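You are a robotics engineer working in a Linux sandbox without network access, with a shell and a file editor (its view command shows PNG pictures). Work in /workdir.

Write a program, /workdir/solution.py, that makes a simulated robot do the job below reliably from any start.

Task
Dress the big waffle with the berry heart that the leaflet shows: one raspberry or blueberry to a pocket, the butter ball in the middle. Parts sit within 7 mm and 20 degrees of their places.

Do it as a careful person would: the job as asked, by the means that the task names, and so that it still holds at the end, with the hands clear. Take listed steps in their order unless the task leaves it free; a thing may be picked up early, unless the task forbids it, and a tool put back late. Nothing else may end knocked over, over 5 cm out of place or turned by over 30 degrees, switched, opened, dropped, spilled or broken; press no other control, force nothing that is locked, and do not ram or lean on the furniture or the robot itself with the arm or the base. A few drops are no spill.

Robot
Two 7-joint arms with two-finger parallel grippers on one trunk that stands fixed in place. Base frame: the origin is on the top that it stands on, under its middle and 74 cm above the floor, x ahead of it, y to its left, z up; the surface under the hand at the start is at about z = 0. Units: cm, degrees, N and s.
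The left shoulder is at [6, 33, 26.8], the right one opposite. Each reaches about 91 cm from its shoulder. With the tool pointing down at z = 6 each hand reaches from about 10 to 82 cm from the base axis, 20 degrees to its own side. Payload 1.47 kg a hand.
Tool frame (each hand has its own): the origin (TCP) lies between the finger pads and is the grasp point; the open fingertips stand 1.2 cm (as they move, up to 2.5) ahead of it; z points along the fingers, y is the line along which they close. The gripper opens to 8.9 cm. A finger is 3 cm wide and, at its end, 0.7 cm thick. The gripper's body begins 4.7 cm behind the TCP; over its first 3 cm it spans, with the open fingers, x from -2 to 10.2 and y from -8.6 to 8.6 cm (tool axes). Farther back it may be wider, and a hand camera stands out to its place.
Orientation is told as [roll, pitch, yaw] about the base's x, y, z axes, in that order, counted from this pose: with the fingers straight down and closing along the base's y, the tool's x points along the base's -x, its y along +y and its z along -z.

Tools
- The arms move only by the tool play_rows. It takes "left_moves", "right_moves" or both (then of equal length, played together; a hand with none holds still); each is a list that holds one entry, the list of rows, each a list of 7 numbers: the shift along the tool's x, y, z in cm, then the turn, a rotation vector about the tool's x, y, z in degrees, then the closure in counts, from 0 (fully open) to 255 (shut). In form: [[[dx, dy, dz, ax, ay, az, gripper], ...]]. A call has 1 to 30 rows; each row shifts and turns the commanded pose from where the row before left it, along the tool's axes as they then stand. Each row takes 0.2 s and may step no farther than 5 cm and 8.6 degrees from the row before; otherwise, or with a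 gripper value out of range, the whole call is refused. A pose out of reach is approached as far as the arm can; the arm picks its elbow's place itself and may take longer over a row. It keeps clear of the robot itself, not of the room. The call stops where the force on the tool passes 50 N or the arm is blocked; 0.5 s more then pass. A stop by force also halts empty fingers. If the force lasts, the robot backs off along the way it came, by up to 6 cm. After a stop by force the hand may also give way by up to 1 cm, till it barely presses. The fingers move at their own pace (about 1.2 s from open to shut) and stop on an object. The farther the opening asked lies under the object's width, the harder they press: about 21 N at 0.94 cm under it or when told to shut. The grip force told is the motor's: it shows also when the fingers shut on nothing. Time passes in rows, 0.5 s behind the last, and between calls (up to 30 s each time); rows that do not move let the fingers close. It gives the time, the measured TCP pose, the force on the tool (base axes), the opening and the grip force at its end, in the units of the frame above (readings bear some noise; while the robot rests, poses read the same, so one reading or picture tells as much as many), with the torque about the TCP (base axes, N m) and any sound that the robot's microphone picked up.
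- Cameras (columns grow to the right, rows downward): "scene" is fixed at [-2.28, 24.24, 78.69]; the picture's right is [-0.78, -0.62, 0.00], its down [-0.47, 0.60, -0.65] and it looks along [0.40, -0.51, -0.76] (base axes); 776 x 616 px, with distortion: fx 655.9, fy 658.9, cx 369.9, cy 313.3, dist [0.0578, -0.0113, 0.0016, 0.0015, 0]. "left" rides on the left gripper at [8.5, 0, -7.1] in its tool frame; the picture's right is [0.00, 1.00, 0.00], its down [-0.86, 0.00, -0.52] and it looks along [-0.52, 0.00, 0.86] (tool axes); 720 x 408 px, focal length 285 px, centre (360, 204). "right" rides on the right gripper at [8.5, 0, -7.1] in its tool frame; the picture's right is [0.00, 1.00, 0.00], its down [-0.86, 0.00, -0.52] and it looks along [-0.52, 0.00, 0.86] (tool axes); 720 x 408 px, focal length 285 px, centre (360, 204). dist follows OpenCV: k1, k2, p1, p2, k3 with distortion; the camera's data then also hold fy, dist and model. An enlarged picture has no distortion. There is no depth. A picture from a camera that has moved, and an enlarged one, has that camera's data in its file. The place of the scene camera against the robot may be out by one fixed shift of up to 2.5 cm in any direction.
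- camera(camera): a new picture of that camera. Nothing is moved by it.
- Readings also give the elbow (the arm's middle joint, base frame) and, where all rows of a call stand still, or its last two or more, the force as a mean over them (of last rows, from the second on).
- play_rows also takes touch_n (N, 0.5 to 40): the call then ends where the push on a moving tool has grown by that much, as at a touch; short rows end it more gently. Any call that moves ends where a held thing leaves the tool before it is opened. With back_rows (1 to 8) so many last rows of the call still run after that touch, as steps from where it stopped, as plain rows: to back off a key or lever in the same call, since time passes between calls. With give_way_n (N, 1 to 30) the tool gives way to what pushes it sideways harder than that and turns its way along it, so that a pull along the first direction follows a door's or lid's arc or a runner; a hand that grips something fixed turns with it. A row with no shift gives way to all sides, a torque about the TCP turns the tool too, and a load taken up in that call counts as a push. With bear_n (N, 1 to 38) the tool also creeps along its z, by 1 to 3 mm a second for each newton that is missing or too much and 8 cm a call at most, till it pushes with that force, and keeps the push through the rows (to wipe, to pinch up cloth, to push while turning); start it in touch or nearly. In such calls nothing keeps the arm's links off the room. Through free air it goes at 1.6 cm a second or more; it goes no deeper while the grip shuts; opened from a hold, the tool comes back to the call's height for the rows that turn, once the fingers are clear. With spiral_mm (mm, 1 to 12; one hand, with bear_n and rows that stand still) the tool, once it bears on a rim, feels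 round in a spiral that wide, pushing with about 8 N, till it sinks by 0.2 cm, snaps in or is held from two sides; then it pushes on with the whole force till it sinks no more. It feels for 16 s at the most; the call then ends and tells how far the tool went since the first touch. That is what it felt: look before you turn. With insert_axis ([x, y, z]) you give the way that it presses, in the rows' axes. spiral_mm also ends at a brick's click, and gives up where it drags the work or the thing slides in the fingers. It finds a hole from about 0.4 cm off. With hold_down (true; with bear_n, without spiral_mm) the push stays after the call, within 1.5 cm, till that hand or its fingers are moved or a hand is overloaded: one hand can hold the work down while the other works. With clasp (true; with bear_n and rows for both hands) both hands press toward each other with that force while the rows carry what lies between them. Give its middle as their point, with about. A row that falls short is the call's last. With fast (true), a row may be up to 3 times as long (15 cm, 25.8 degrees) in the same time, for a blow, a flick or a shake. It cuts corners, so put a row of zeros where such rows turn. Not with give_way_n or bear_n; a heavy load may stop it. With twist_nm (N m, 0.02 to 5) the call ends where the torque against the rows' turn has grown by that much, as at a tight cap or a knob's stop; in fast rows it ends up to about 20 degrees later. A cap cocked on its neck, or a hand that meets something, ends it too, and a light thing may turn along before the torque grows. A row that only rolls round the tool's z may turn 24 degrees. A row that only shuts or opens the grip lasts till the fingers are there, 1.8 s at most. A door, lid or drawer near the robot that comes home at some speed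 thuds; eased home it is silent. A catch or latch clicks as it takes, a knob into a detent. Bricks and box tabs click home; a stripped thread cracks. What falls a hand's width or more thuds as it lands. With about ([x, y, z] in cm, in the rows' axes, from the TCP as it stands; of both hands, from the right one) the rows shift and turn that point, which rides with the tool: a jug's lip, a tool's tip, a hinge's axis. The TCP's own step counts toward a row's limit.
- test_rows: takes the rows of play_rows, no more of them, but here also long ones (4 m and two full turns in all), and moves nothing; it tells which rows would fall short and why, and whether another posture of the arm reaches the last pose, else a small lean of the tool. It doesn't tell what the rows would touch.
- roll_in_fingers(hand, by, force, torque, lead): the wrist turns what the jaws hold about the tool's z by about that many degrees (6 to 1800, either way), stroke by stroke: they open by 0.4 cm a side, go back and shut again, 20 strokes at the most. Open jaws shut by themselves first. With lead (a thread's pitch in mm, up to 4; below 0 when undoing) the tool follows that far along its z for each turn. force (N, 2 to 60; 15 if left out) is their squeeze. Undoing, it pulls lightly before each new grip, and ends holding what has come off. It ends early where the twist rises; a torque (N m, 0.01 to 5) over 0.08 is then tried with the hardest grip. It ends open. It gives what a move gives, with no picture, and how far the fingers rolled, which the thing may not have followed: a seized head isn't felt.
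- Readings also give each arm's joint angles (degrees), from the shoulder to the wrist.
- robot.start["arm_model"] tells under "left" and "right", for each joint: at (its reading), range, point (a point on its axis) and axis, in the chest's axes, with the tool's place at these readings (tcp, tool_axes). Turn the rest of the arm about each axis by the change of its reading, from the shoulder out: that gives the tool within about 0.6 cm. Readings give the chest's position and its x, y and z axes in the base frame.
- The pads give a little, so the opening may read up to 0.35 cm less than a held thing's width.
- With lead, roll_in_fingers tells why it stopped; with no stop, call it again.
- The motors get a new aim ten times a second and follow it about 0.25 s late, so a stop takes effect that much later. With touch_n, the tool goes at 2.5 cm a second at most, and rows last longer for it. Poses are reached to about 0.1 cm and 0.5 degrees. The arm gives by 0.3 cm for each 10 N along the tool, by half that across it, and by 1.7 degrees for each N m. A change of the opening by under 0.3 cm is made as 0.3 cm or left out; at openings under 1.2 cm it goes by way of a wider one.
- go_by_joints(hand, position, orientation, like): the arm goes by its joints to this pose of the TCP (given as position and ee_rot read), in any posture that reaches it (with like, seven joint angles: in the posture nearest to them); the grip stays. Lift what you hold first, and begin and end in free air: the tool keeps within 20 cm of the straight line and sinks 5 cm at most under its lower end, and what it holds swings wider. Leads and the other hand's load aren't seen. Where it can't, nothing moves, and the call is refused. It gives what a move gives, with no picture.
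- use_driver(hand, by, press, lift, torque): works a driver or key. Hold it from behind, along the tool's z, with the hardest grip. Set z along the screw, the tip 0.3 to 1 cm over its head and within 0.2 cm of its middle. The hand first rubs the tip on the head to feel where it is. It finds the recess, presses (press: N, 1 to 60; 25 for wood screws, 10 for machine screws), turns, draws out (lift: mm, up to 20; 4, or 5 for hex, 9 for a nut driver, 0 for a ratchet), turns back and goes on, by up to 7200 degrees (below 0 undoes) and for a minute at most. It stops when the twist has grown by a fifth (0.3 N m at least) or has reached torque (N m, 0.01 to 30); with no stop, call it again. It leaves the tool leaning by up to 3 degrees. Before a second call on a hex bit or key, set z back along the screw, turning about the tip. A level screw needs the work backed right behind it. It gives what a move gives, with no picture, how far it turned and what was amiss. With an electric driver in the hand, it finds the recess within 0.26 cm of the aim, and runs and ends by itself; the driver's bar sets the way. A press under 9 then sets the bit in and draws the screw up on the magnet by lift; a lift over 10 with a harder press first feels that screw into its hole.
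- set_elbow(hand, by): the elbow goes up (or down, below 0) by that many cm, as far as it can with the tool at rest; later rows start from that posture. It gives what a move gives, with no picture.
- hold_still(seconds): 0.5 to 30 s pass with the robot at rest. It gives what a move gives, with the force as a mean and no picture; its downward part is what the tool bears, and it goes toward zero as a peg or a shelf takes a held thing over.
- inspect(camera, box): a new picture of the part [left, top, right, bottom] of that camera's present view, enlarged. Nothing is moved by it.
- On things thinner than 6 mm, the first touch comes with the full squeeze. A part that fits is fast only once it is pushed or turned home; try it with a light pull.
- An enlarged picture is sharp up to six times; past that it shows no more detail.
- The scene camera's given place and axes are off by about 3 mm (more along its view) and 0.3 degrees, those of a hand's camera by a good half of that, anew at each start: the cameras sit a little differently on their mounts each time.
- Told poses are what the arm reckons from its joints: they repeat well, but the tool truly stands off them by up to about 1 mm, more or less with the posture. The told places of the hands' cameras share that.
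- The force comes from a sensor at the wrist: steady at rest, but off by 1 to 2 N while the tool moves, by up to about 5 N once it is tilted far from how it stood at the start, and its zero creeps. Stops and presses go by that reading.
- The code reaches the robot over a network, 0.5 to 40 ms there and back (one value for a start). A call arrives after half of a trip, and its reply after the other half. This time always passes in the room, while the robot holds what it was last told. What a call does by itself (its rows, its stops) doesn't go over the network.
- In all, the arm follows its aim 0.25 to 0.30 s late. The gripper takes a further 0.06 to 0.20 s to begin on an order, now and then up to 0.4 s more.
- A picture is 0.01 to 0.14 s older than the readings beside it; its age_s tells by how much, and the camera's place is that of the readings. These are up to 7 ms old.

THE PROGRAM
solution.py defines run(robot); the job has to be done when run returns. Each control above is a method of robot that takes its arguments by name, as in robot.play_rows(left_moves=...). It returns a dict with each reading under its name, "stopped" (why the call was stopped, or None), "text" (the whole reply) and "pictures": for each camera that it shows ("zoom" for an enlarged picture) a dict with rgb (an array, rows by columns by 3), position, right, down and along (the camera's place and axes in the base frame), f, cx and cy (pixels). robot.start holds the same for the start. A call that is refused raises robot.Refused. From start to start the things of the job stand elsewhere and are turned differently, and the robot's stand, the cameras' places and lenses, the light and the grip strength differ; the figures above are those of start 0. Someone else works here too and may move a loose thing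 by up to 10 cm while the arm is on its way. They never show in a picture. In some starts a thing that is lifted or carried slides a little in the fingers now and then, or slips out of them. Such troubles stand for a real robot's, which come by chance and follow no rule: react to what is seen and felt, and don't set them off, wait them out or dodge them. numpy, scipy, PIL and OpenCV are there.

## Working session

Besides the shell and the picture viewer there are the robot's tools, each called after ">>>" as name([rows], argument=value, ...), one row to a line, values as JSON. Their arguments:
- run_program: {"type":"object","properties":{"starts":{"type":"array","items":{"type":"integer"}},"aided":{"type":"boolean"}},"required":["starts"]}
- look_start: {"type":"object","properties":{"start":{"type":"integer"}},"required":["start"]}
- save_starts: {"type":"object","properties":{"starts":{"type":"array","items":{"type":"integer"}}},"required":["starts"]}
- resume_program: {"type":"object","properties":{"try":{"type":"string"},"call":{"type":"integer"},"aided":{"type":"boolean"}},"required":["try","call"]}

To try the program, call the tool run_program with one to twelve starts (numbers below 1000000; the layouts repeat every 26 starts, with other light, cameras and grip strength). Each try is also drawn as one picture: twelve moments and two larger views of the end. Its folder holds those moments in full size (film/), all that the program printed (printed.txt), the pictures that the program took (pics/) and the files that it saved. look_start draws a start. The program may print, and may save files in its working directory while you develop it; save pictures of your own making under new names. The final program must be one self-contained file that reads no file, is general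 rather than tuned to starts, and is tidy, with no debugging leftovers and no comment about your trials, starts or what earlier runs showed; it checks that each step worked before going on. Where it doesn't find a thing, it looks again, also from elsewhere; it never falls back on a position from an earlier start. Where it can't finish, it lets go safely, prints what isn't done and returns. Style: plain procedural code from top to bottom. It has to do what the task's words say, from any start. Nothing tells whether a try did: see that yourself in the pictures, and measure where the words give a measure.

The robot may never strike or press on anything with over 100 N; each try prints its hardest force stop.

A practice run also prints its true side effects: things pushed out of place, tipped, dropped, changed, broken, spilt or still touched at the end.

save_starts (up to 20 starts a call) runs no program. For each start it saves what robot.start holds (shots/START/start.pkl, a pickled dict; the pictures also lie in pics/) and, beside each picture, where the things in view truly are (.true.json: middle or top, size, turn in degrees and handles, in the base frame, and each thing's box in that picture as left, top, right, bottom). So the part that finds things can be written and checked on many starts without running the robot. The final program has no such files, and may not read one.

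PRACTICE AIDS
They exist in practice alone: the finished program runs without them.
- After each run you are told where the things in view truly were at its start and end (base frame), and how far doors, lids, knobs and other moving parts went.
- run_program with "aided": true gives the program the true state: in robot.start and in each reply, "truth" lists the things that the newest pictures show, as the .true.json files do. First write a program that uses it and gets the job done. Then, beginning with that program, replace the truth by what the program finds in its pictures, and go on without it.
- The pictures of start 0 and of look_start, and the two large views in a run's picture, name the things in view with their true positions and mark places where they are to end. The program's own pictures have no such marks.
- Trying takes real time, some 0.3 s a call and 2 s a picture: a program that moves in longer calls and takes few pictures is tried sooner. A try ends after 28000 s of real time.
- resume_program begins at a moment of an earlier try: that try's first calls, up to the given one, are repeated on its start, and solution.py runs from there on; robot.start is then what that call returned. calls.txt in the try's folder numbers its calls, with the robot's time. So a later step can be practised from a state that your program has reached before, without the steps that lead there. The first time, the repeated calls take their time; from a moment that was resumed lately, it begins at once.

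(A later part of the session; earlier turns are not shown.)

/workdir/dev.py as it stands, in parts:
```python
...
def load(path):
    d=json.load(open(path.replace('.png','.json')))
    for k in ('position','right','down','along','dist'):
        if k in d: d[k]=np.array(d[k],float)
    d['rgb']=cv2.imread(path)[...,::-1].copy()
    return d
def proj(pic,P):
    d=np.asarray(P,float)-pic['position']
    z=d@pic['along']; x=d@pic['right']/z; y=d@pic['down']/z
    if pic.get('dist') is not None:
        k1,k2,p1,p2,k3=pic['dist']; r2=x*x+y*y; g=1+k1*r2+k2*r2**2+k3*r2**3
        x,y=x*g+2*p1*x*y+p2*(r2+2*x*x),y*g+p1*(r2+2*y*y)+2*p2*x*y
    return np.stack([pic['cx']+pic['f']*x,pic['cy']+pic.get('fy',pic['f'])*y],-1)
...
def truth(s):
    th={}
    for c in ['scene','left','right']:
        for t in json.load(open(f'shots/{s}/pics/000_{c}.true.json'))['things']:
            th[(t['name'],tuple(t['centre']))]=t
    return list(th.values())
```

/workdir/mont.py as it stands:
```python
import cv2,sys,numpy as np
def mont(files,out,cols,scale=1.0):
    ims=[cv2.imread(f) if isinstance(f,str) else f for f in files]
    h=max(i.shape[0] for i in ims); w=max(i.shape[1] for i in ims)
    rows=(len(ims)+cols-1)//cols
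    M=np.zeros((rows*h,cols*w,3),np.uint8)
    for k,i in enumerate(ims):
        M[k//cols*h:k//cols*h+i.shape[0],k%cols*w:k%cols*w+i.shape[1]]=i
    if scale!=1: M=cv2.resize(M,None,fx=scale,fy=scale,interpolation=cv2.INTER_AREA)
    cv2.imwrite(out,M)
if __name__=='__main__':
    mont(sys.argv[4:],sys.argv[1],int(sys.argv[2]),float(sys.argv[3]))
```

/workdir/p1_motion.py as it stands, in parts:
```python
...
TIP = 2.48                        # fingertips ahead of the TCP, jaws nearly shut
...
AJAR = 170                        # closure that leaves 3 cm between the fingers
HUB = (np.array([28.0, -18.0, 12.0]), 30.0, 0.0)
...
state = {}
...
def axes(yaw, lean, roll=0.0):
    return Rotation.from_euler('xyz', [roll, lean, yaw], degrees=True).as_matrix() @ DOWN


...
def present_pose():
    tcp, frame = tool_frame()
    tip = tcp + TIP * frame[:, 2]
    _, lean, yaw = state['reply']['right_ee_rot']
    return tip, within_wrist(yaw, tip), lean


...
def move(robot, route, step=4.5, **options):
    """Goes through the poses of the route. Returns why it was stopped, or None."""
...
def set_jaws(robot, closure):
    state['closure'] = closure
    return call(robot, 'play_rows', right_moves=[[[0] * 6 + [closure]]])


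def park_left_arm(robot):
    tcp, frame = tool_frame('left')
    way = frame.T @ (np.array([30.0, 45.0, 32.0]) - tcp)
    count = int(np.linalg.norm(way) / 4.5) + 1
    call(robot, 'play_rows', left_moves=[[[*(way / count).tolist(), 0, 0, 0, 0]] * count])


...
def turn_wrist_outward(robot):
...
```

View /workdir/v/s.png

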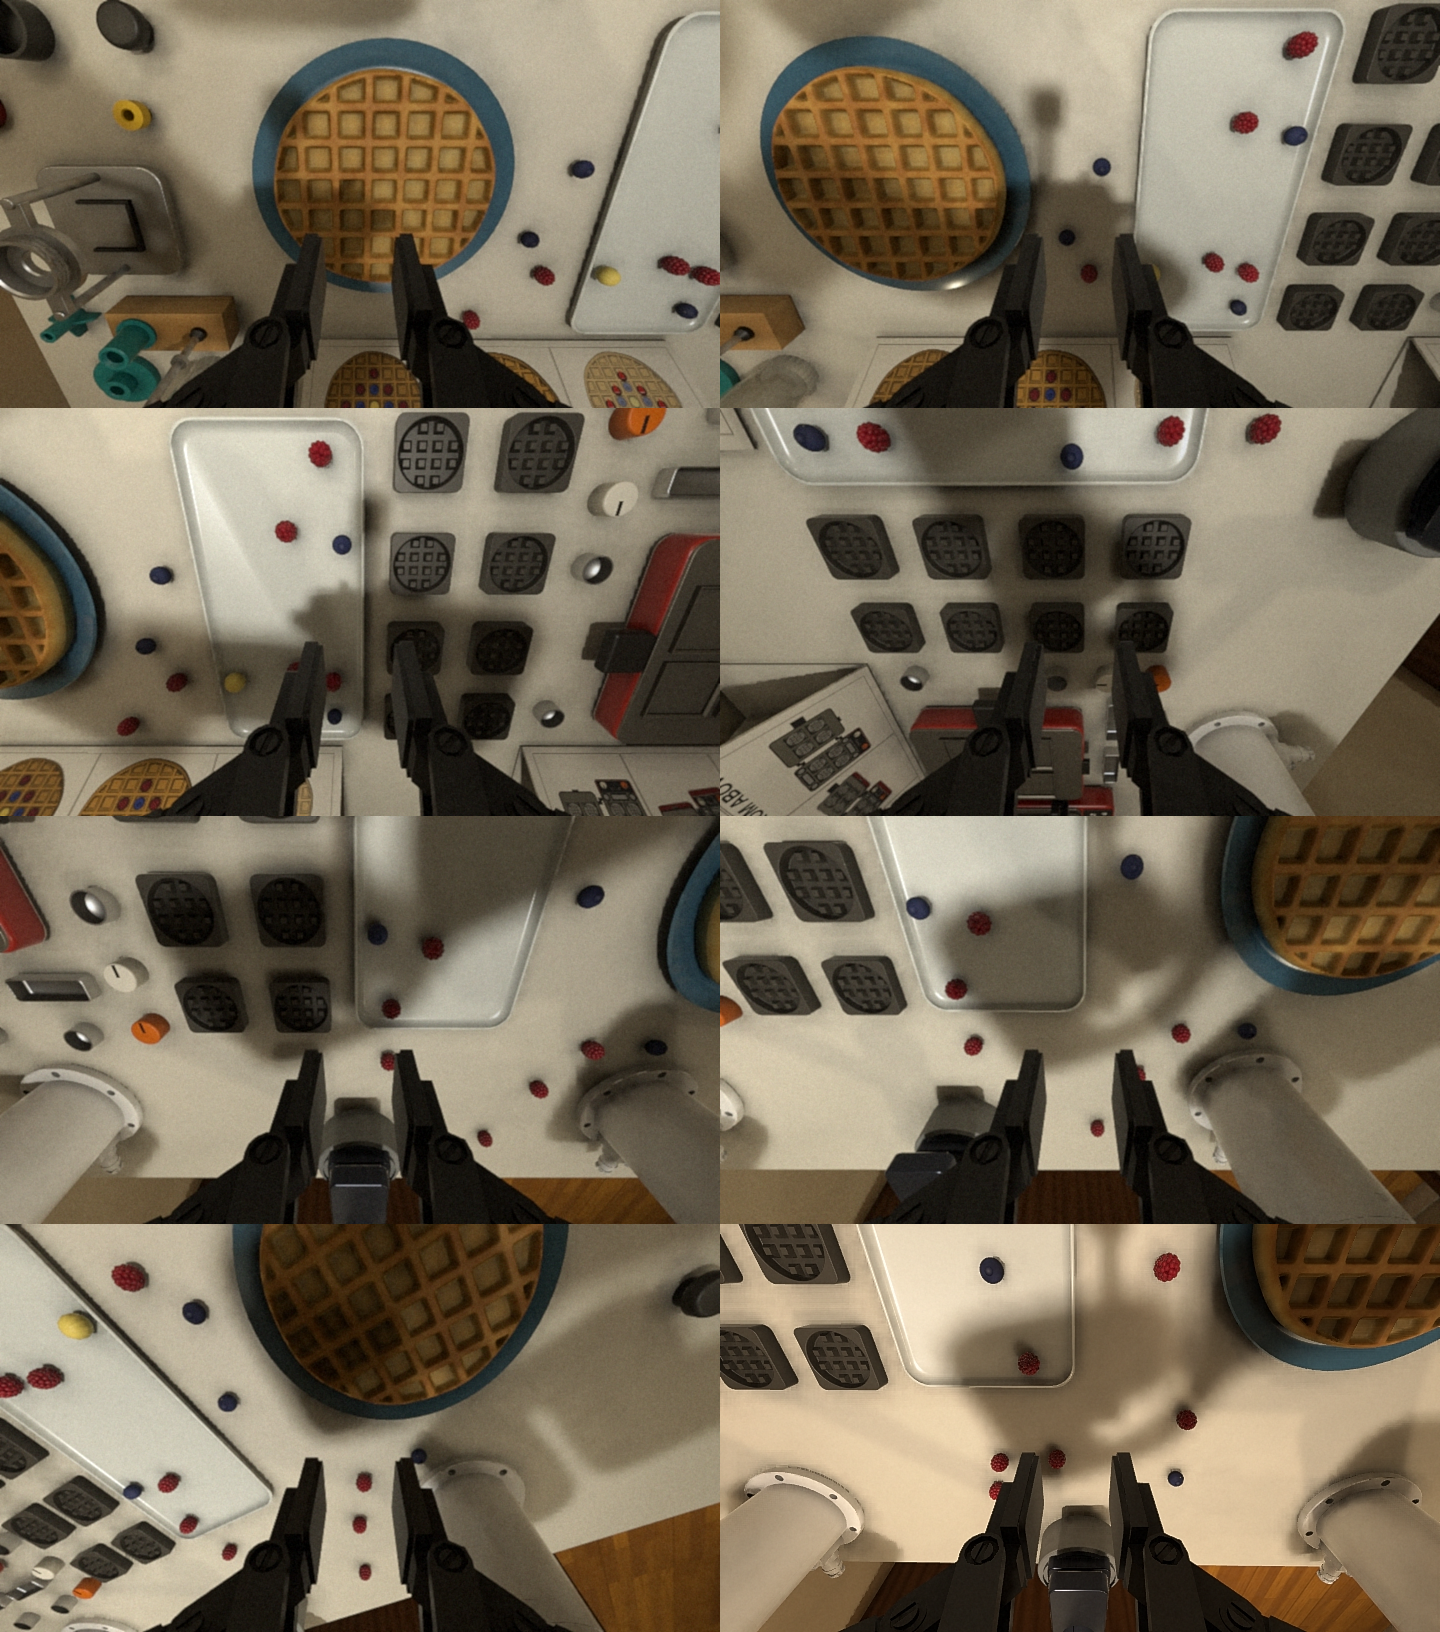

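```bash
cd /workdir && cat > t4.py <<'EOF'
import numpy as np,cv2,pickle
from p1_motion import *
from dev import truth
HID=np.array([(292,228),(428,228),(445,262),(480,322),(600,408),(120,408),(240,322),(275,262)],np.float32)
def vis(pose,P):
    tip,yaw,lean=pose; R=axes(yaw,lean); c=np.array(tip)+R@[8.5,0,-7.1-TIP]
    d=(P-c); al=R@[-.52,0,.86]; z=d@al; u=360+285*(d@R[:,1])/z; v=204+285*(d@(R@[-.86,0,-.52]))/z
    m=12
    return np.array([z_>0 and m<a<720-m and m<b<408-m and cv2.pointPolygonTest(HID,(float(a),float(b)),True)<-m for a,b,z_ in zip(u,v,z)])
V=[((31,-38,15),0,10),((33,-16,15),0,5),((33,4,15),0,5),((38,4,20),180,20),((26,6,20),180,0),((17,-10,18),180,-5),((22,-18,18),130,0),((36,-24,20),180,20),((24,-4,18),90,10)]
xs=np.arange(58,-5,-3);ys=np.arange(24,-58,-3)
P=np.array([[x,y,1] for x in xs for y in ys],float)
C=sum(vis(p,P).astype(int) for p in V).reshape(len(xs),-1)
print('    ',' '.join('%3d'%y for y in ys))
for x,row in zip(xs,C): print('%3d '%x,' '.join('%3d'%c for c in row))
B=np.array([t['centre'] for s in range(26) for t in truth(s)])
n=sum(vis(p,B).astype(int) for p in V); print(np.bincount(n)); print(B[n<2])
EOF
python3 t4.py
```

```text
      24  21  18  15  12   9   6   3   0  -3  -6  -9 -12 -15 -18 -21 -24 -27 -30 -33 -36 -39 -42 -45 -48 -51 -54 -57
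 58    2   2   2   2   2   2   1   2   2   2   2   1   0   0   0   1   1   1   1   1   1   2   1   1   1   1   1   1
 55    4   3   3   3   3   3   3   3   3   3   3   3   3   1   2   2   2   2   2   1   2   1   1   1   1   1   1   1
 52    4   4   3   3   3   4   4   4   5   4   4   4   5   5   3   3   3   3   3   3   3   2   2   2   2   2   2   2
 49    2   4   4   3   3   4   4   4   5   4   4   4   5   5   4   4   3   3   4   3   2   2   2   2   2   2   2   2
 46    2   3   4   3   4   5   5   5   6   6   5   6   5   5   4   4   4   3   4   3   2   2   2   2   2   2   2   2
 43    3   3   4   5   5   5   5   5   5   6   7   6   6   5   4   4   4   4   4   3   2   2   2   2   2   3   2   2
 40    3   3   4   4   5   5   5   5   5   6   7   6   6   6   4   4   4   5   4   3   2   2   2   2   3   2   2   2
 37    3   3   3   4   5   6   6   6   6   6   7   7   7   7   6   5   5   5   3   3   2   2   2   2   3   2   2   2
 34    4   4   4   5   5   5   5   6   6   6   8   8   8   8   7   6   6   5   4   4   3   3   3   3   2   2   2   2
 31    4   4   4   5   5   5   5   5   6   6   6   8   8   7   6   6   5   3   3   3   3   3   3   3   2   2   2   2
 28    4   4   4   4   5   5   5   5   6   6   6   8   8   7   6   6   6   4   3   3   4   3   3   2   2   2   2   2
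 25    4   4   3   5   5   6   6   6   7   7   7   7   8   8   7   7   6   6   5   4   4   3   3   2   2   2   2   2
 22    3   2   3   4   4   4   4   4   5   4   4   4   5   6   5   5   5   5   5   3   3   1   2   2   2   2   2   2
 19    1   1   3   3   3   3   3   3   4   4   3   4   5   5   5   5   5   5   5   5   3   2   1   2   2   2   2   2
 16    1   2   3   3   3   3   3   3   4   3   3   3   4   4   3   3   4   4   4   4   2   2   1   0   1   1   1   1
 13    2   2   3   2   2   2   3   3   2   2   3   3   3   4   3   3   3   4   4   4   4   2   1   1   0   1   1   1
 10    2   2   2   2   2   3   2   2   2   2   2   3   3   3   3   3   3   3   3   3   3   3   1   1   0   0   0   1
  7    2   2   1   2   2   2   2   2   2   2   2   3   3   3   3   3   3   3   3   3   3   3   2   1   1   0   0   0
  4    2   1   1   2   2   2   2   2   2   1   1   1   2   3   2   3   3   3   3   3   3   3   2   1   1   1   0   0
  1    2   1   2   2   2   2   2   2   1   1   1   1   2   3   2   2   3   3   3   3   3   3   2   2   1   1   0   0
 -2    1   2   2   2   2   2   2   1   1   1   1   1   1   3   2   2   3   3   3   3   3   3   2   2   1   1   1   0
[ 6  1 20 81 79 97 67 39 26]
[[ 46.5 -54.8   8.9]
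 [ 51.5 -59.8   8.9]
 [ 51.5 -49.8   8.9]
 [ 46.5 -54.8   8.9]
 [ 46.5 -54.8   8.9]
 [  4.4  -9.6   1. ]
 [ 51.5 -54.8   8.9]]
```

```bash
cd /workdir && cat > body.py <<'EOF'

def run(robot):
    import pickle
    state.update(reply=robot.start, closure=AJAR)
    truth={}
    def keep(r):
        for t in r.get('truth',[]): truth[(t['name'],tuple(t['centre']))]=t
    keep(robot.start)
    park_left_arm(robot)
    set_jaws(robot,AJAR)
    turn_wrist_outward(robot)
    for tip,yaw,lean in [((31,-38,15),0,10),((33,-16,15),0,5),((33,4,15),0,5),((24,-4,18),90,10),((38,4,20),180,20),((26,6,20),180,0),((17,-9,18),180,-5),((22,-18,18),130,0),((36,-24,20),180,20)]:
        tip=np.array(tip,float)
        s=move(robot,[(tip,yaw,lean)])
        p=present_pose()
        if s or np.linalg.norm(p[0]-tip)>0.4: print('short',s,tip,p)
        keep(robot.camera(camera='right'))
    move(robot,[HUB])
    pickle.dump(list(truth.values()),open('truth.pkl','wb'))
EOF
cat p1_motion.py body.py > solution.py
```

```text
(no output)
```

>>> run_program(starts=[27,32,34,36,40,44,51,46], aided=true)

```text
start 27: the program ran to its end; ended at 43 s after 29 calls; force stops 0; side effects: none; picture: runs/015_start27/film.png
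truly, at the start (base frame, cm): raspberry middle [26.3, -6.1, 1.4], turned -29.0 degrees; raspberry middle [34.1, -19.9, 1.0], turned 109.0 degrees; raspberry middle [13.8, -24.1, 1.0], turned -50.0 degrees; blueberry middle [25.1, -21.0, 0.8], turned -120.0 degrees; raspberry middle [2.0, -11.6, 1.0], turned -39.0 degrees; blueberry middle [12.3, -12.0, 0.8], turned 36.0 degrees; raspberry middle [6.6, 5.0, 1.0], turned 113.0 degrees; raspberry middle [46.4, -6.0, 1.4], turned 143.0 degrees; blueberry middle [11.0, -5.4, 0.8], turned 28.0 degrees; butter ball middle [41.2, -1.3, 1.3], turned 117.0 degrees; blueberry middle [41.9, -10.1, 1.2], turned 123.0 degrees; raspberry middle [22.1, -11.6, 1.4], turned -90.0 degrees; raspberry middle [47.0, -9.9, 1.4], turned -52.0 degrees; blueberry middle [34.2, -10.8, 1.2], turned -43.0 degrees; raspberry middle [46.3, -18.6, 1.0], turned 160.0 degrees; raspberry middle [46.5, -22.6, 1.0], turned 122.0 degrees
truly, at the end (base frame, cm): raspberry middle [26.3, -6.1, 1.4], turned -29.0 degrees; raspberry middle [34.1, -19.9, 1.0], turned 109.0 degrees; raspberry middle [13.8, -24.1, 1.0], turned -50.0 degrees; blueberry middle [25.1, -21.0, 0.8], turned -120.0 degrees; raspberry middle [2.0, -11.6, 1.0], turned -39.0 degrees; blueberry middle [12.3, -12.0, 0.8], turned 36.0 degrees; raspberry middle [6.6, 5.0, 1.0], turned 113.0 degrees; raspberry middle [46.4, -6.0, 1.4], turned 143.0 degrees; blueberry middle [11.0, -5.4, 0.8], turned 28.0 degrees; butter ball middle [41.2, -1.3, 1.3], turned 117.0 degrees; blueberry middle [41.9, -10.1, 1.2], turned 123.0 degrees; raspberry middle [22.1, -11.6, 1.4], turned -90.0 degrees; raspberry middle [47.0, -9.9, 1.4], turned -52.0 degrees; blueberry middle [34.2, -10.8, 1.2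], turned -43.0 degrees; raspberry middle [46.3, -18.6, 1.0], turned 160.0 degrees; raspberry middle [46.5, -22.6, 1.0], turned 122.0 degrees

start 32: the program ran to its end; ended at 41 s after 28 calls; force stops 0; side effects: none; picture: runs/015_start32/film.png
truly, at the start (base frame, cm): raspberry middle [29.8, -21.7, 1.0], turned 175.0 degrees; raspberry middle [28.0, -25.4, 1.0], turned 100.0 degrees; raspberry middle [51.4, -1.5, 1.0], turned -147.0 degrees; blueberry middle [9.9, -10.5, 0.8], turned -154.0 degrees; raspberry middle [32.4, -26.1, 1.0], turned -90.0 degrees; blueberry middle [15.9, -29.6, 0.8], turned -110.0 degrees; raspberry middle [46.9, -5.9, 1.4], turned -75.0 degrees; raspberry middle [13.9, -21.4, 1.0], turned -110.0 degrees; butter ball middle [23.2, -22.7, 0.9], turned 65.0 degrees; blueberry middle [40.0, -9.4, 1.2], turned 107.0 degrees; raspberry middle [45.5, -14.4, 1.4], turned -85.0 degrees; raspberry middle [29.8, -8.5, 1.4], turned 116.0 degrees; blueberry middle [43.3, -5.9, 1.2], turned 178.0 degrees; raspberry middle [23.8, -16.7, 1.4], turned -173.0 degrees; raspberry middle [46.2, -36.2, 1.0], turned -56.0 degrees; mini mould middle [45.3, 0.4, 0.7], turned -90.0 degrees
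truly, at the end (base frame, cm): raspberry middle [29.8, -21.7, 1.0], turned 175.0 degrees; raspberry middle [28.0, -25.4, 1.0], turned 100.0 degrees; raspberry middle [51.4, -1.5, 1.0], turned -147.0 degrees; blueberry middle [9.9, -10.5, 0.8], turned -154.0 degrees; raspberry middle [32.4, -26.1, 1.0], turned -90.0 degrees; blueberry middle [15.9, -29.6, 0.8], turned -110.0 degrees; raspberry middle [46.9, -5.9, 1.4], turned -75.0 degrees; raspberry middle [13.9, -21.4, 1.0], turned -110.0 degrees; butter ball middle [23.2, -22.7, 0.9], turned 65.0 degrees; blueberry middle [40.0, -9.4, 1.2], turned 107.0 degrees; raspberry middle [45.5, -14.4, 1.4], turned -85.0 degrees; raspberry middle [29.8, -8.5, 1.4], turned 116.0 degrees; blueberry middle [43.3, -5.9, 1.2], turned 178.0 degrees; raspberry middle [23.8, -16.7, 1.4], turned -173.0 degrees; raspberry middle [46.2, -36.2, 1.0], turned -56.0 degrees; fruit dish middle [32.8, -12.1, 0.6], turned -90.0 degrees

start 34: the program ran to its end; ended at 41 s after 28 calls; force stops 0; side effects: none; picture: runs/015_start34/film.png
truly, at the start (base frame, cm): raspberry middle [34.1, -18.0, 1.0], turned -65.0 degrees; raspberry middle [3.1, -15.6, 1.0], turned 102.0 degrees; raspberry middle [16.6, -19.0, 1.0], turned 58.0 degrees; blueberry middle [26.7, -12.7, 1.2], turned 62.0 degrees; raspberry middle [28.5, -21.2, 1.0], turned -177.0 degrees; blueberry middle [11.7, -5.4, 0.8], turned 35.0 degrees; raspberry middle [46.4, -31.6, 1.0], turned 24.0 degrees; raspberry middle [19.2, -7.3, 1.4], turned -84.0 degrees; blueberry middle [10.6, -25.0, 0.8], turned -143.0 degrees; butter ball middle [43.6, -8.7, 1.3], turned 167.0 degrees; blueberry middle [35.2, -0.8, 1.2], turned -170.0 degrees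; raspberry middle [18.7, -12.4, 1.4], turned 27.0 degrees; raspberry middle [37.9, -13.3, 1.4], turned -168.0 degrees; blueberry middle [44.3, -3.5, 1.2], turned -56.0 degrees; raspberry middle [23.3, -8.7, 1.4], turned -120.0 degrees; raspberry middle [12.4, -14.8, 1.0], turned -57.0 degrees
truly, at the end (base frame, cm): raspberry middle [34.1, -18.0, 1.0], turned -65.0 degrees; raspberry middle [3.1, -15.6, 1.0], turned 102.0 degrees; raspberry middle [16.6, -19.0, 1.0], turned 58.0 degrees; blueberry middle [26.7, -12.7, 1.2], turned 62.0 degrees; raspberry middle [28.5, -21.2, 1.0], turned -177.0 degrees; blueberry middle [11.7, -5.4, 0.8], turned 35.0 degrees; raspberry middle [46.4, -31.6, 1.0], turned 24.0 degrees; raspberry middle [19.2, -7.3, 1.4], turned -84.0 degrees; blueberry middle [10.6, -25.0, 0.8], turned -143.0 degrees; butter ball middle [43.6, -8.7, 1.3], turned 167.0 degrees; blueberry middle [35.2, -0.8, 1.2], turned -170.0 degrees; raspberry middle [18.7, -12.4, 1.4], turned 27.0 degrees; raspberry middle [37.9, -13.3, 1.4], turned -168.0 degrees; blueberry middle [44.3, -3.5, 1.2], turned -56.0 degrees; raspberry middle [23.3, -8.7, 1.4], turned -120.0 degrees; raspberry middle [12.4, -14.8, 1.0], turned -57.0 degrees

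start 36: the program ran to its end; ended at 41 s after 28 calls; force stops 0; side effects: none; picture: runs/015_start36/film.png
truly, at the start (base frame, cm): raspberry middle [50.2, -31.2, 1.0], turned 173.0 degrees; raspberry middle [48.4, -14.2, 1.4], turned 30.0 degrees; raspberry middle [42.1, -26.3, 1.0], turned 29.0 degrees; blueberry middle [35.0, -25.0, 0.8], turned 3.0 degrees; raspberry middle [24.7, -23.1, 1.0], turned 148.0 degrees; blueberry middle [40.2, -12.5, 1.2], turned 11.0 degrees; raspberry middle [28.8, -6.1, 1.4], turned -176.0 degrees; raspberry middle [35.5, -6.2, 1.4], turned -148.0 degrees; blueberry middle [50.1, -26.8, 0.8], turned -107.0 degrees; butter ball middle [41.4, -5.9, 1.3], turned 0.0 degrees; blueberry middle [29.5, -26.2, 0.8], turned -144.0 degrees; raspberry middle [23.8, -8.4, 1.4], turned -54.0 degrees; raspberry middle [10.5, -23.8, 1.0], turned -165.0 degrees; blueberry middle [21.4, -12.5, 0.8], turned -148.0 degrees; raspberry middle [35.3, -11.8, 1.4], turned 62.0 degrees; raspberry middle [19.9, -30.9, 1.0], turned 42.0 degrees
truly, at the end (base frame, cm): raspberry middle [50.2, -31.2, 1.0], turned 173.0 degrees; raspberry middle [48.4, -14.2, 1.4], turned 30.0 degrees; raspberry middle [42.1, -26.3, 1.0], turned 29.0 degrees; blueberry middle [35.0, -25.0, 0.8], turned 3.0 degrees; raspberry middle [24.7, -23.1, 1.0], turned 148.0 degrees; blueberry middle [40.2, -12.5, 1.2], turned 11.0 degrees; raspberry middle [28.8, -6.1, 1.4], turned -176.0 degrees; raspberry middle [35.5, -6.2, 1.4], turned -148.0 degrees; blueberry middle [50.1, -26.8, 0.8], turned -107.0 degrees; butter ball middle [41.4, -5.9, 1.3], turned 0.0 degrees; blueberry middle [29.5, -26.2, 0.8], turned -144.0 degrees; raspberry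 middle [23.8, -8.4, 1.4], turned -54.0 degrees; raspberry middle [10.5, -23.8, 1.0], turned -165.0 degrees; blueberry middle [21.4, -12.5, 0.8], turned -148.0 degrees; raspberry middle [35.3, -11.8, 1.4], turned 62.0 degrees; raspberry middle [19.9, -30.9, 1.0], turned 42.0 degrees

start 40: the program ran to its end; ended at 41 s after 28 calls; force stops 0; side effects: none; picture: runs/015_start40/film.png
truly, at the start (base frame, cm): raspberry middle [28.8, -15.9, 1.4], turned 96.0 degrees; raspberry middle [34.1, -7.0, 1.4], turned -79.0 degrees; blueberry middle [48.8, -23.1, 0.8], turned 68.0 degrees; raspberry middle [11.5, -3.4, 1.0], turned -105.0 degrees; blueberry middle [47.3, -10.8, 1.2], turned -115.0 degrees; raspberry middle [20.2, -13.7, 1.0], turned 127.0 degrees; raspberry middle [50.5, -17.0, 1.4], turned 92.0 degrees; blueberry middle [6.5, -18.4, 0.8], turned 115.0 degrees; butter ball middle [32.4, -15.8, 1.3], turned 95.0 degrees; blueberry middle [30.6, -23.3, 0.8], turned -71.0 degrees; raspberry middle [37.6, -26.6, 1.0], turned 11.0 degrees; raspberry middle [49.6, -7.1, 1.4], turned 17.0 degrees; blueberry middle [26.1, -26.8, 0.8], turned 16.0 degrees; raspberry middle [15.3, -31.4, 1.0], turned -10.0 degrees; raspberry middle [51.9, -11.2, 1.4], turned -114.0 degrees; mini mould middle [41.8, 0.4, 0.7], turned -90.0 degrees
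truly, at the end (base frame, cm): raspberry middle [28.8, -15.9, 1.4], turned 96.0 degrees; raspberry middle [34.1, -7.0, 1.4], turned -79.0 degrees; blueberry middle [48.8, -23.1, 0.8], turned 68.0 degrees; raspberry middle [11.5, -3.4, 1.0], turned -105.0 degrees; blueberry middle [47.3, -10.8, 1.2], turned -115.0 degrees; raspberry middle [20.2, -13.7, 1.0], turned 127.0 degrees; raspberry middle [50.5, -17.0, 1.4], turned 92.0 degrees; blueberry middle [6.5, -18.4, 0.8], turned 115.0 degrees; butter ball middle [32.4, -15.8, 1.3], turned 95.0 degrees; blueberry middle [30.6, -23.3, 0.8], turned -71.0 degrees; raspberry middle [37.6, -26.6, 1.0], turned 11.0 degrees; raspberry middle [49.6, -7.1, 1.4], turned 17.0 degrees; blueberry middle [26.1, -26.8, 0.8], turned 16.0 degrees; raspberry middle [15.3, -31.4, 1.0], turned -10.0 degrees; raspberry middle [51.9, -11.2, 1.4], turned -114.0 degrees; fruit dish middle [37.8, -12.1, 0.6], turned -90.0 degrees

start 44: the program ran to its end; ended at 43 s after 30 calls; force stops 0; side effects: none; picture: runs/015_start44/film.png
truly, at the start (base frame, cm): raspberry middle [50.5, -9.2, 1.0], turned 90.0 degrees; raspberry middle [49.7, 4.6, 1.4], turned -84.0 degrees; raspberry middle [15.5, -7.7, 1.0], turned -179.0 degrees; blueberry middle [38.0, 10.7, 1.2], turned 109.0 degrees; raspberry middle [17.0, -13.9, 1.0], turned 138.0 degrees; blueberry middle [39.4, -3.9, 0.8], turned -91.0 degrees; raspberry middle [8.7, 8.7, 1.0], turned -152.0 degrees; raspberry middle [23.1, -3.7, 1.0], turned -70.0 degrees; blueberry middle [28.5, 7.6, 1.2], turned 11.0 degrees; butter ball middle [46.2, 12.5, 1.3], turned 148.0 degrees; blueberry middle [9.9, 18.7, 0.8], turned 34.0 degrees; raspberry middle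 [29.5, -5.7, 1.0], turned 19.0 degrees; raspberry middle [43.4, -4.9, 1.0], turned 116.0 degrees; blueberry middle [30.5, 11.4, 1.2], turned 68.0 degrees; raspberry middle [19.0, 9.4, 1.0], turned -25.0 degrees; raspberry middle [49.9, -0.7, 1.0], turned -5.0 degrees
truly, at the end (base frame, cm): raspberry middle [50.5, -9.2, 1.0], turned 90.0 degrees; raspberry middle [49.7, 4.6, 1.4], turned -84.0 degrees; raspberry middle [15.5, -7.7, 1.0], turned -179.0 degrees; blueberry middle [38.0, 10.7, 1.2], turned 109.0 degrees; raspberry middle [17.0, -13.9, 1.0], turned 138.0 degrees; blueberry middle [39.4, -3.9, 0.8], turned -91.0 degrees; raspberry middle [23.1, -3.7, 1.0], turned -70.0 degrees; blueberry middle [28.5, 7.6, 1.2], turned 11.0 degrees; butter ball middle [46.2, 12.5, 1.3], turned 148.0 degrees; raspberry middle [29.5, -5.7, 1.0], turned 19.0 degrees; raspberry middle [43.4, -4.9, 1.0], turned 116.0 degrees; blueberry middle [30.5, 11.4, 1.2], turned 68.0 degrees; raspberry middle [19.0, 9.4, 1.0], turned -25.0 degrees; raspberry middle [49.9, -0.7, 1.0], turned -5.0 degrees; big waffle middle [35.8, -21.0, 1.9], turned -90.0 degrees; breakfast plate middle [35.8, -21.0, 0.8], turned -90.0 degrees

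start 51: the program ran to its end; ended at 43 s after 29 calls; force stops 0; side effects: none; picture: runs/015_start51/film.png
truly, at the start (base frame, cm): raspberry middle [43.9, 1.9, 1.4], turned 62.0 degrees; raspberry middle [19.5, -18.0, 1.0], turned 82.0 degrees; raspberry middle [6.9, 2.8, 1.0], turned 49.0 degrees; blueberry middle [15.7, -8.2, 0.8], turned 10.0 degrees; raspberry middle [10.2, -11.4, 1.0], turned -62.0 degrees; blueberry middle [38.0, -13.5, 0.8], turned 42.0 degrees; raspberry middle [50.4, -7.0, 1.4], turned -33.0 degrees; raspberry middle [25.0, -16.5, 1.0], turned 123.0 degrees; blueberry middle [28.1, -2.0, 1.2], turned 40.0 degrees; butter ball middle [42.4, -14.8, 0.9], turned -72.0 degrees; blueberry middle [50.2, -24.8, 0.8], turned -162.0 degrees; raspberry middle [50.3, 0.8, 1.4], turned -88.0 degrees; raspberry middle [10.3, -5.5, 1.0], turned -95.0 degrees; blueberry middle [23.5, -12.8, 0.8], turned -2.0 degrees; raspberry middle [30.7, -11.6, 1.0], turned 87.0 degrees; raspberry middle [40.2, -0.9, 1.4], turned 99.0 degrees
truly, at the end (base frame, cm): raspberry middle [43.9, 1.9, 1.4], turned 62.0 degrees; raspberry middle [19.5, -18.0, 1.0], turned 82.0 degrees; raspberry middle [6.9, 2.8, 1.0], turned 49.0 degrees; blueberry middle [15.7, -8.2, 0.8], turned 10.0 degrees; raspberry middle [10.2, -11.4, 1.0], turned -62.0 degrees; blueberry middle [38.0, -13.5, 0.8], turned 42.0 degrees; raspberry middle [50.4, -7.0, 1.4], turned -33.0 degrees; raspberry middle [25.0, -16.5, 1.0], turned 123.0 degrees; blueberry middle [28.1, -2.0, 1.2], turned 40.0 degrees; butter ball middle [42.4, -14.8, 0.9], turned -72.0 degrees; blueberry middle [50.2, -24.8, 0.8], turned -162.0 degrees; raspberry middle [50.3, 0.8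, 1.4], turned -88.0 degrees; raspberry middle [10.3, -5.5, 1.0], turned -95.0 degrees; blueberry middle [23.5, -12.8, 0.8], turned -2.0 degrees; raspberry middle [30.7, -11.6, 1.0], turned 87.0 degrees; raspberry middle [40.2, -0.9, 1.4], turned 99.0 degrees

start 46: the program ran to its end; ended at 42 s after 27 calls; force stops 0; side effects: none; picture: runs/015_start46/film.png
truly, at the start (base frame, cm): raspberry middle [41.5, -9.2, 1.4], turned -71.0 degrees; raspberry middle [34.7, -24.6, 1.0], turned 164.0 degrees; raspberry middle [51.3, -22.1, 1.0], turned -43.0 degrees; blueberry middle [21.9, -20.8, 0.8], turned 25.0 degrees; raspberry middle [27.6, -9.2, 1.4], turned 97.0 degrees; blueberry middle [36.7, -8.5, 1.2], turned -8.0 degrees; raspberry middle [30.6, -26.4, 1.0], turned -178.0 degrees; raspberry middle [51.6, -26.6, 1.0], turned 3.0 degrees; blueberry middle [48.6, -10.4, 1.2], turned -15.0 degrees; butter ball middle [49.6, -6.6, 1.3], turned -24.0 degrees; blueberry middle [14.0, -13.8, 0.8], turned 25.0 degrees; raspberry middle [18.4, -14.1, 1.0], turned 177.0 degrees; raspberry middle [34.9, -16.3, 1.4], turned -12.0 degrees; blueberry middle [38.6, -22.1, 0.8], turned 11.0 degrees; raspberry middle [26.1, -13.0, 1.4], turned -172.0 degrees; raspberry middle [44.4, -14.7, 1.4], turned 152.0 degrees
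truly, at the end (base frame, cm): raspberry middle [41.5, -9.2, 1.4], turned -71.0 degrees; raspberry middle [34.7, -24.6, 1.0], turned 164.0 degrees; raspberry middle [51.3, -22.1, 1.0], turned -43.0 degrees; blueberry middle [21.9, -20.8, 0.8], turned 25.0 degrees; raspberry middle [27.6, -9.2, 1.4], turned 97.0 degrees; blueberry middle [36.7, -8.5, 1.2], turned -8.0 degrees; raspberry middle [30.6, -26.4, 1.0], turned -178.0 degrees; raspberry middle [51.6, -26.6, 1.0], turned 3.0 degrees; blueberry middle [48.6, -10.4, 1.2], turned -15.0 degrees; butter ball middle [49.6, -6.6, 1.3], turned -24.0 degrees; blueberry middle [14.0, -13.8, 0.8], turned 25.0 degrees; raspberry middle [18.4, -14.1, 1.0], turned 177.0 degrees; raspberry middle [34.9, -16.3, 1.4], turned -12.0 degrees; blueberry middle [38.6, -22.1, 0.8], turned 11.0 degrees; raspberry middle [26.1, -13.0, 1.4], turned -172.0 degrees; raspberry middle [44.4, -14.7, 1.4], turned 152.0 degrees
```

```bash
cd /workdir; cat > t5.py <<'EOF'
import pickle,glob
for d in sorted(glob.glob('runs/015*')):
    T=pickle.load(open(d+'/truth.pkl','rb'))
    print(d,sum(t['name'] in('raspberry','blueberry','butter ball') for t in T))
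    seen=set()
    for t in T:
        if t['name'] not in('raspberry','blueberry','butter ball') and (d.endswith('27') or t['name'] in('big waffle','breakfast plate','fruit dish') or 'leaf' in t['name']):
            if t['name'] in seen: continue
            seen.add(t['name'])
            print('   ',t['name'],t['centre'],t['size'],t['yaw'],t['tilt'],t['foot_top_z'])
EOF
python3 t5.py
```

```text
runs/015_start27 16
runs/015_start32 16
    big waffle [30.8, -41.0, 1.9] [19.0, 19.0, 2.6] -90.0 0 [0.6, 3.2]
    fruit dish [32.8, -12.1, 0.6] [15.0, 31.0, 1.1] -90.0 0 [0.0, 1.1]
runs/015_start34 16
runs/015_start36 16
runs/015_start40 16
    fruit dish [37.8, -12.1, 0.6] [15.0, 31.0, 1.1] -90.0 0 [0.0, 1.1]
runs/015_start44 16
runs/015_start46 16
runs/015_start51 16
```

```bash
cd /workdir && cat > t6.py <<'EOF'
import pickle,glob,numpy as np,cv2
from dev import *
np.set_printoptions(suppress=True,linewidth=200,precision=2)
HID=np.array([(292,228),(428,228),(445,262),(480,322),(600,408),(120,408),(240,322),(275,262)],np.float32)
for d in sorted(glob.glob('runs/01[45]*')):
    T=pickle.load(open(d+'/truth.pkl','rb'))
    pics=[load(f) for f in sorted(glob.glob(d+'/pics/*_right.png'))[1:]]
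    px=np.concatenate([p['rgb'][:220:4,::4].reshape(-1,3) for p in pics]).astype(float)
    px=px[(px.max(1)<250)]; px=px[px[:,1]>np.median(px[:,1])]
    white=np.exp(np.median(np.log((px+1)/(px[:,1:2]+1)),0)); lev=np.median(px[:,1])
    out={}
    for p in pics:
        im=cv2.GaussianBlur(p['rgb'].astype(np.float32),(0,0),1.0)/white+3
        for t in T:
            if t['name'] not in('raspberry','blueberry','butter ball'): continue
            if (np.array(t['centre'])-p['position'])@p['along']<3: continue
            u,v=proj(p,t['centre'])
            if not(10<u<710 and 10<v<398) or cv2.pointPolygonTest(HID,(u,v),True)>-8: continue
            a=im[int(v)-3:int(v)+4,int(u)-3:int(u)+4].reshape(-1,3)
            out.setdefault(t['name'],[]).append([*np.median(np.log(a[:,[0,2]]/a[:,1:2]),0),np.median(a[:,1])/lev])
    print(d,white,lev)
    for k,v in sorted(out.items()): print('   ',k,len(v),np.percentile(v,3,0),np.median(v,0),np.percentile(v,97,0))
    p=pics[0]; im=cv2.GaussianBlur(p['rgb'].astype(np.float32),(0,0),1.0)/white+3
    cv2.imwrite('v/c_%s.png'%d[-2:],np.hstack([p['rgb'][...,::-1],np.dstack([np.clip(128+200*np.log(im[...,2]/im[...,1]),0,255),np.full(im.shape[:2],100),np.clip(128+200*np.log(im[...,0]/im[...,1]),0,255)]).astype(np.uint8)]))
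EOF
python3 t6.py; python3 mont.py v/s.png 1 1.0 v/c_27.png v/c_36.png v/c_44.png v/c_51.png
```

```text
runs/014_start37 [1.05 1.   0.87] 167.0
    blueberry 20 [-0.1   0.25  0.1 ] [-0.05  0.41  0.25] [0.03 0.47 0.33]
    butter ball 3 [ 0.08 -0.69  0.53] [ 0.09 -0.61  0.82] [ 0.14 -0.59  0.9 ]
    raspberry 26 [ 0.85 -0.06  0.09] [1.05 0.13 0.18] [1.3  0.23 0.23]
runs/014_start43 [1.12 1.   0.82] 197.0
    blueberry 15 [-0.07  0.28  0.12] [-0.04  0.35  0.27] [0.01 0.44 0.32]
    butter ball 1 [ 0.09 -0.58  0.94] [ 0.09 -0.58  0.94] [ 0.09 -0.58  0.94]
    raspberry 33 [ 0.91 -0.04  0.09] [1.07 0.15 0.18] [1.33 0.24 0.21]
runs/015_start27 [1.18 1.   0.79] 161.0
    blueberry 27 [-0.07  0.19  0.1 ] [-0.04  0.38  0.26] [0.1  0.46 0.32]
    butter ball 5 [ 0.07 -0.58  0.98] [ 0.08 -0.55  1.03] [ 0.08 -0.54  1.16]
    raspberry 46 [ 0.89 -0.19  0.07] [1.1  0.12 0.18] [1.3  0.21 0.23]
runs/015_start32 [1.1  1.   0.86] 161.0
    blueberry 23 [-0.08  0.3   0.1 ] [-0.05  0.37  0.27] [0.05 0.48 0.35]
    butter ball 6 [ 0.07 -0.79  0.41] [ 0.09 -0.58  0.9 ] [ 0.17 -0.5   1.24]
    raspberry 51 [ 0.93 -0.07  0.07] [1.11 0.15 0.19] [1.33 0.25 0.24]
runs/015_start34 [1.12 1.   0.79] 171.0
    blueberry 26 [-0.09  0.11  0.12] [-0.04  0.37  0.28] [0.09 0.45 0.33]
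    butter ball 6 [ 0.08 -0.7   0.58] [ 0.08 -0.57  1.04] [ 0.14 -0.53  1.1 ]
    raspberry 50 [ 0.88 -0.21  0.1 ] [1.03 0.09 0.19] [1.25 0.22 0.25]
runs/015_start36 [1.08 1.   0.83] 190.0
    blueberry 23 [-0.08  0.25  0.1 ] [-0.05  0.38  0.22] [0.02 0.45 0.34]
    butter ball 7 [ 0.07 -0.74  0.36] [ 0.08 -0.56  0.97] [ 0.15 -0.52  1.13]
    raspberry 57 [ 0.85 -0.12  0.08] [1.09 0.12 0.16] [1.3  0.25 0.22]
runs/015_start40 [1.11 1.   0.81] 179.0
    blueberry 22 [-0.07  0.23  0.12] [-0.04  0.38  0.28] [0.05 0.45 0.31]
    butter ball 7 [ 0.06 -0.7   0.49] [ 0.1  -0.58  0.79] [ 0.16 -0.53  1.14]
    raspberry 49 [ 0.92 -0.13  0.08] [1.08 0.11 0.17] [1.24 0.2  0.23]
runs/015_start44 [1.04 1.   0.83] 193.0
    blueberry 26 [-0.08  0.18  0.12] [-0.04  0.36  0.28] [0.02 0.44 0.41]
    butter ball 3 [ 0.04 -0.53  1.01] [ 0.06 -0.53  1.07] [ 0.06 -0.5   1.16]
    raspberry 44 [ 0.86 -0.06  0.12] [1.12 0.14 0.19] [1.31 0.23 0.22]
runs/015_start46 [1.06 1.   0.87] 197.0
    blueberry 26 [-0.08  0.24  0.13] [-0.04  0.32  0.24] [0.03 0.43 0.33]
    butter ball 4 [ 0.07 -0.58  0.7 ] [ 0.08 -0.55  0.82] [ 0.09 -0.52  1.07]
    raspberry 53 [ 0.77 -0.08  0.1 ] [0.97 0.08 0.18] [1.21 0.21 0.24]
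runs/015_start51 [1.06 1.   0.86] 171.0
    blueberry 27 [-0.08  0.26  0.09] [-0.06  0.39  0.22] [0.02 0.46 0.3 ]
    butter ball 5 [ 0.07 -0.74  0.38] [ 0.09 -0.6   0.85] [ 0.15 -0.54  1.2 ]
    raspberry 47 [ 0.82 -0.09  0.06] [1.05 0.15 0.19] [1.38 0.25 0.24]
```

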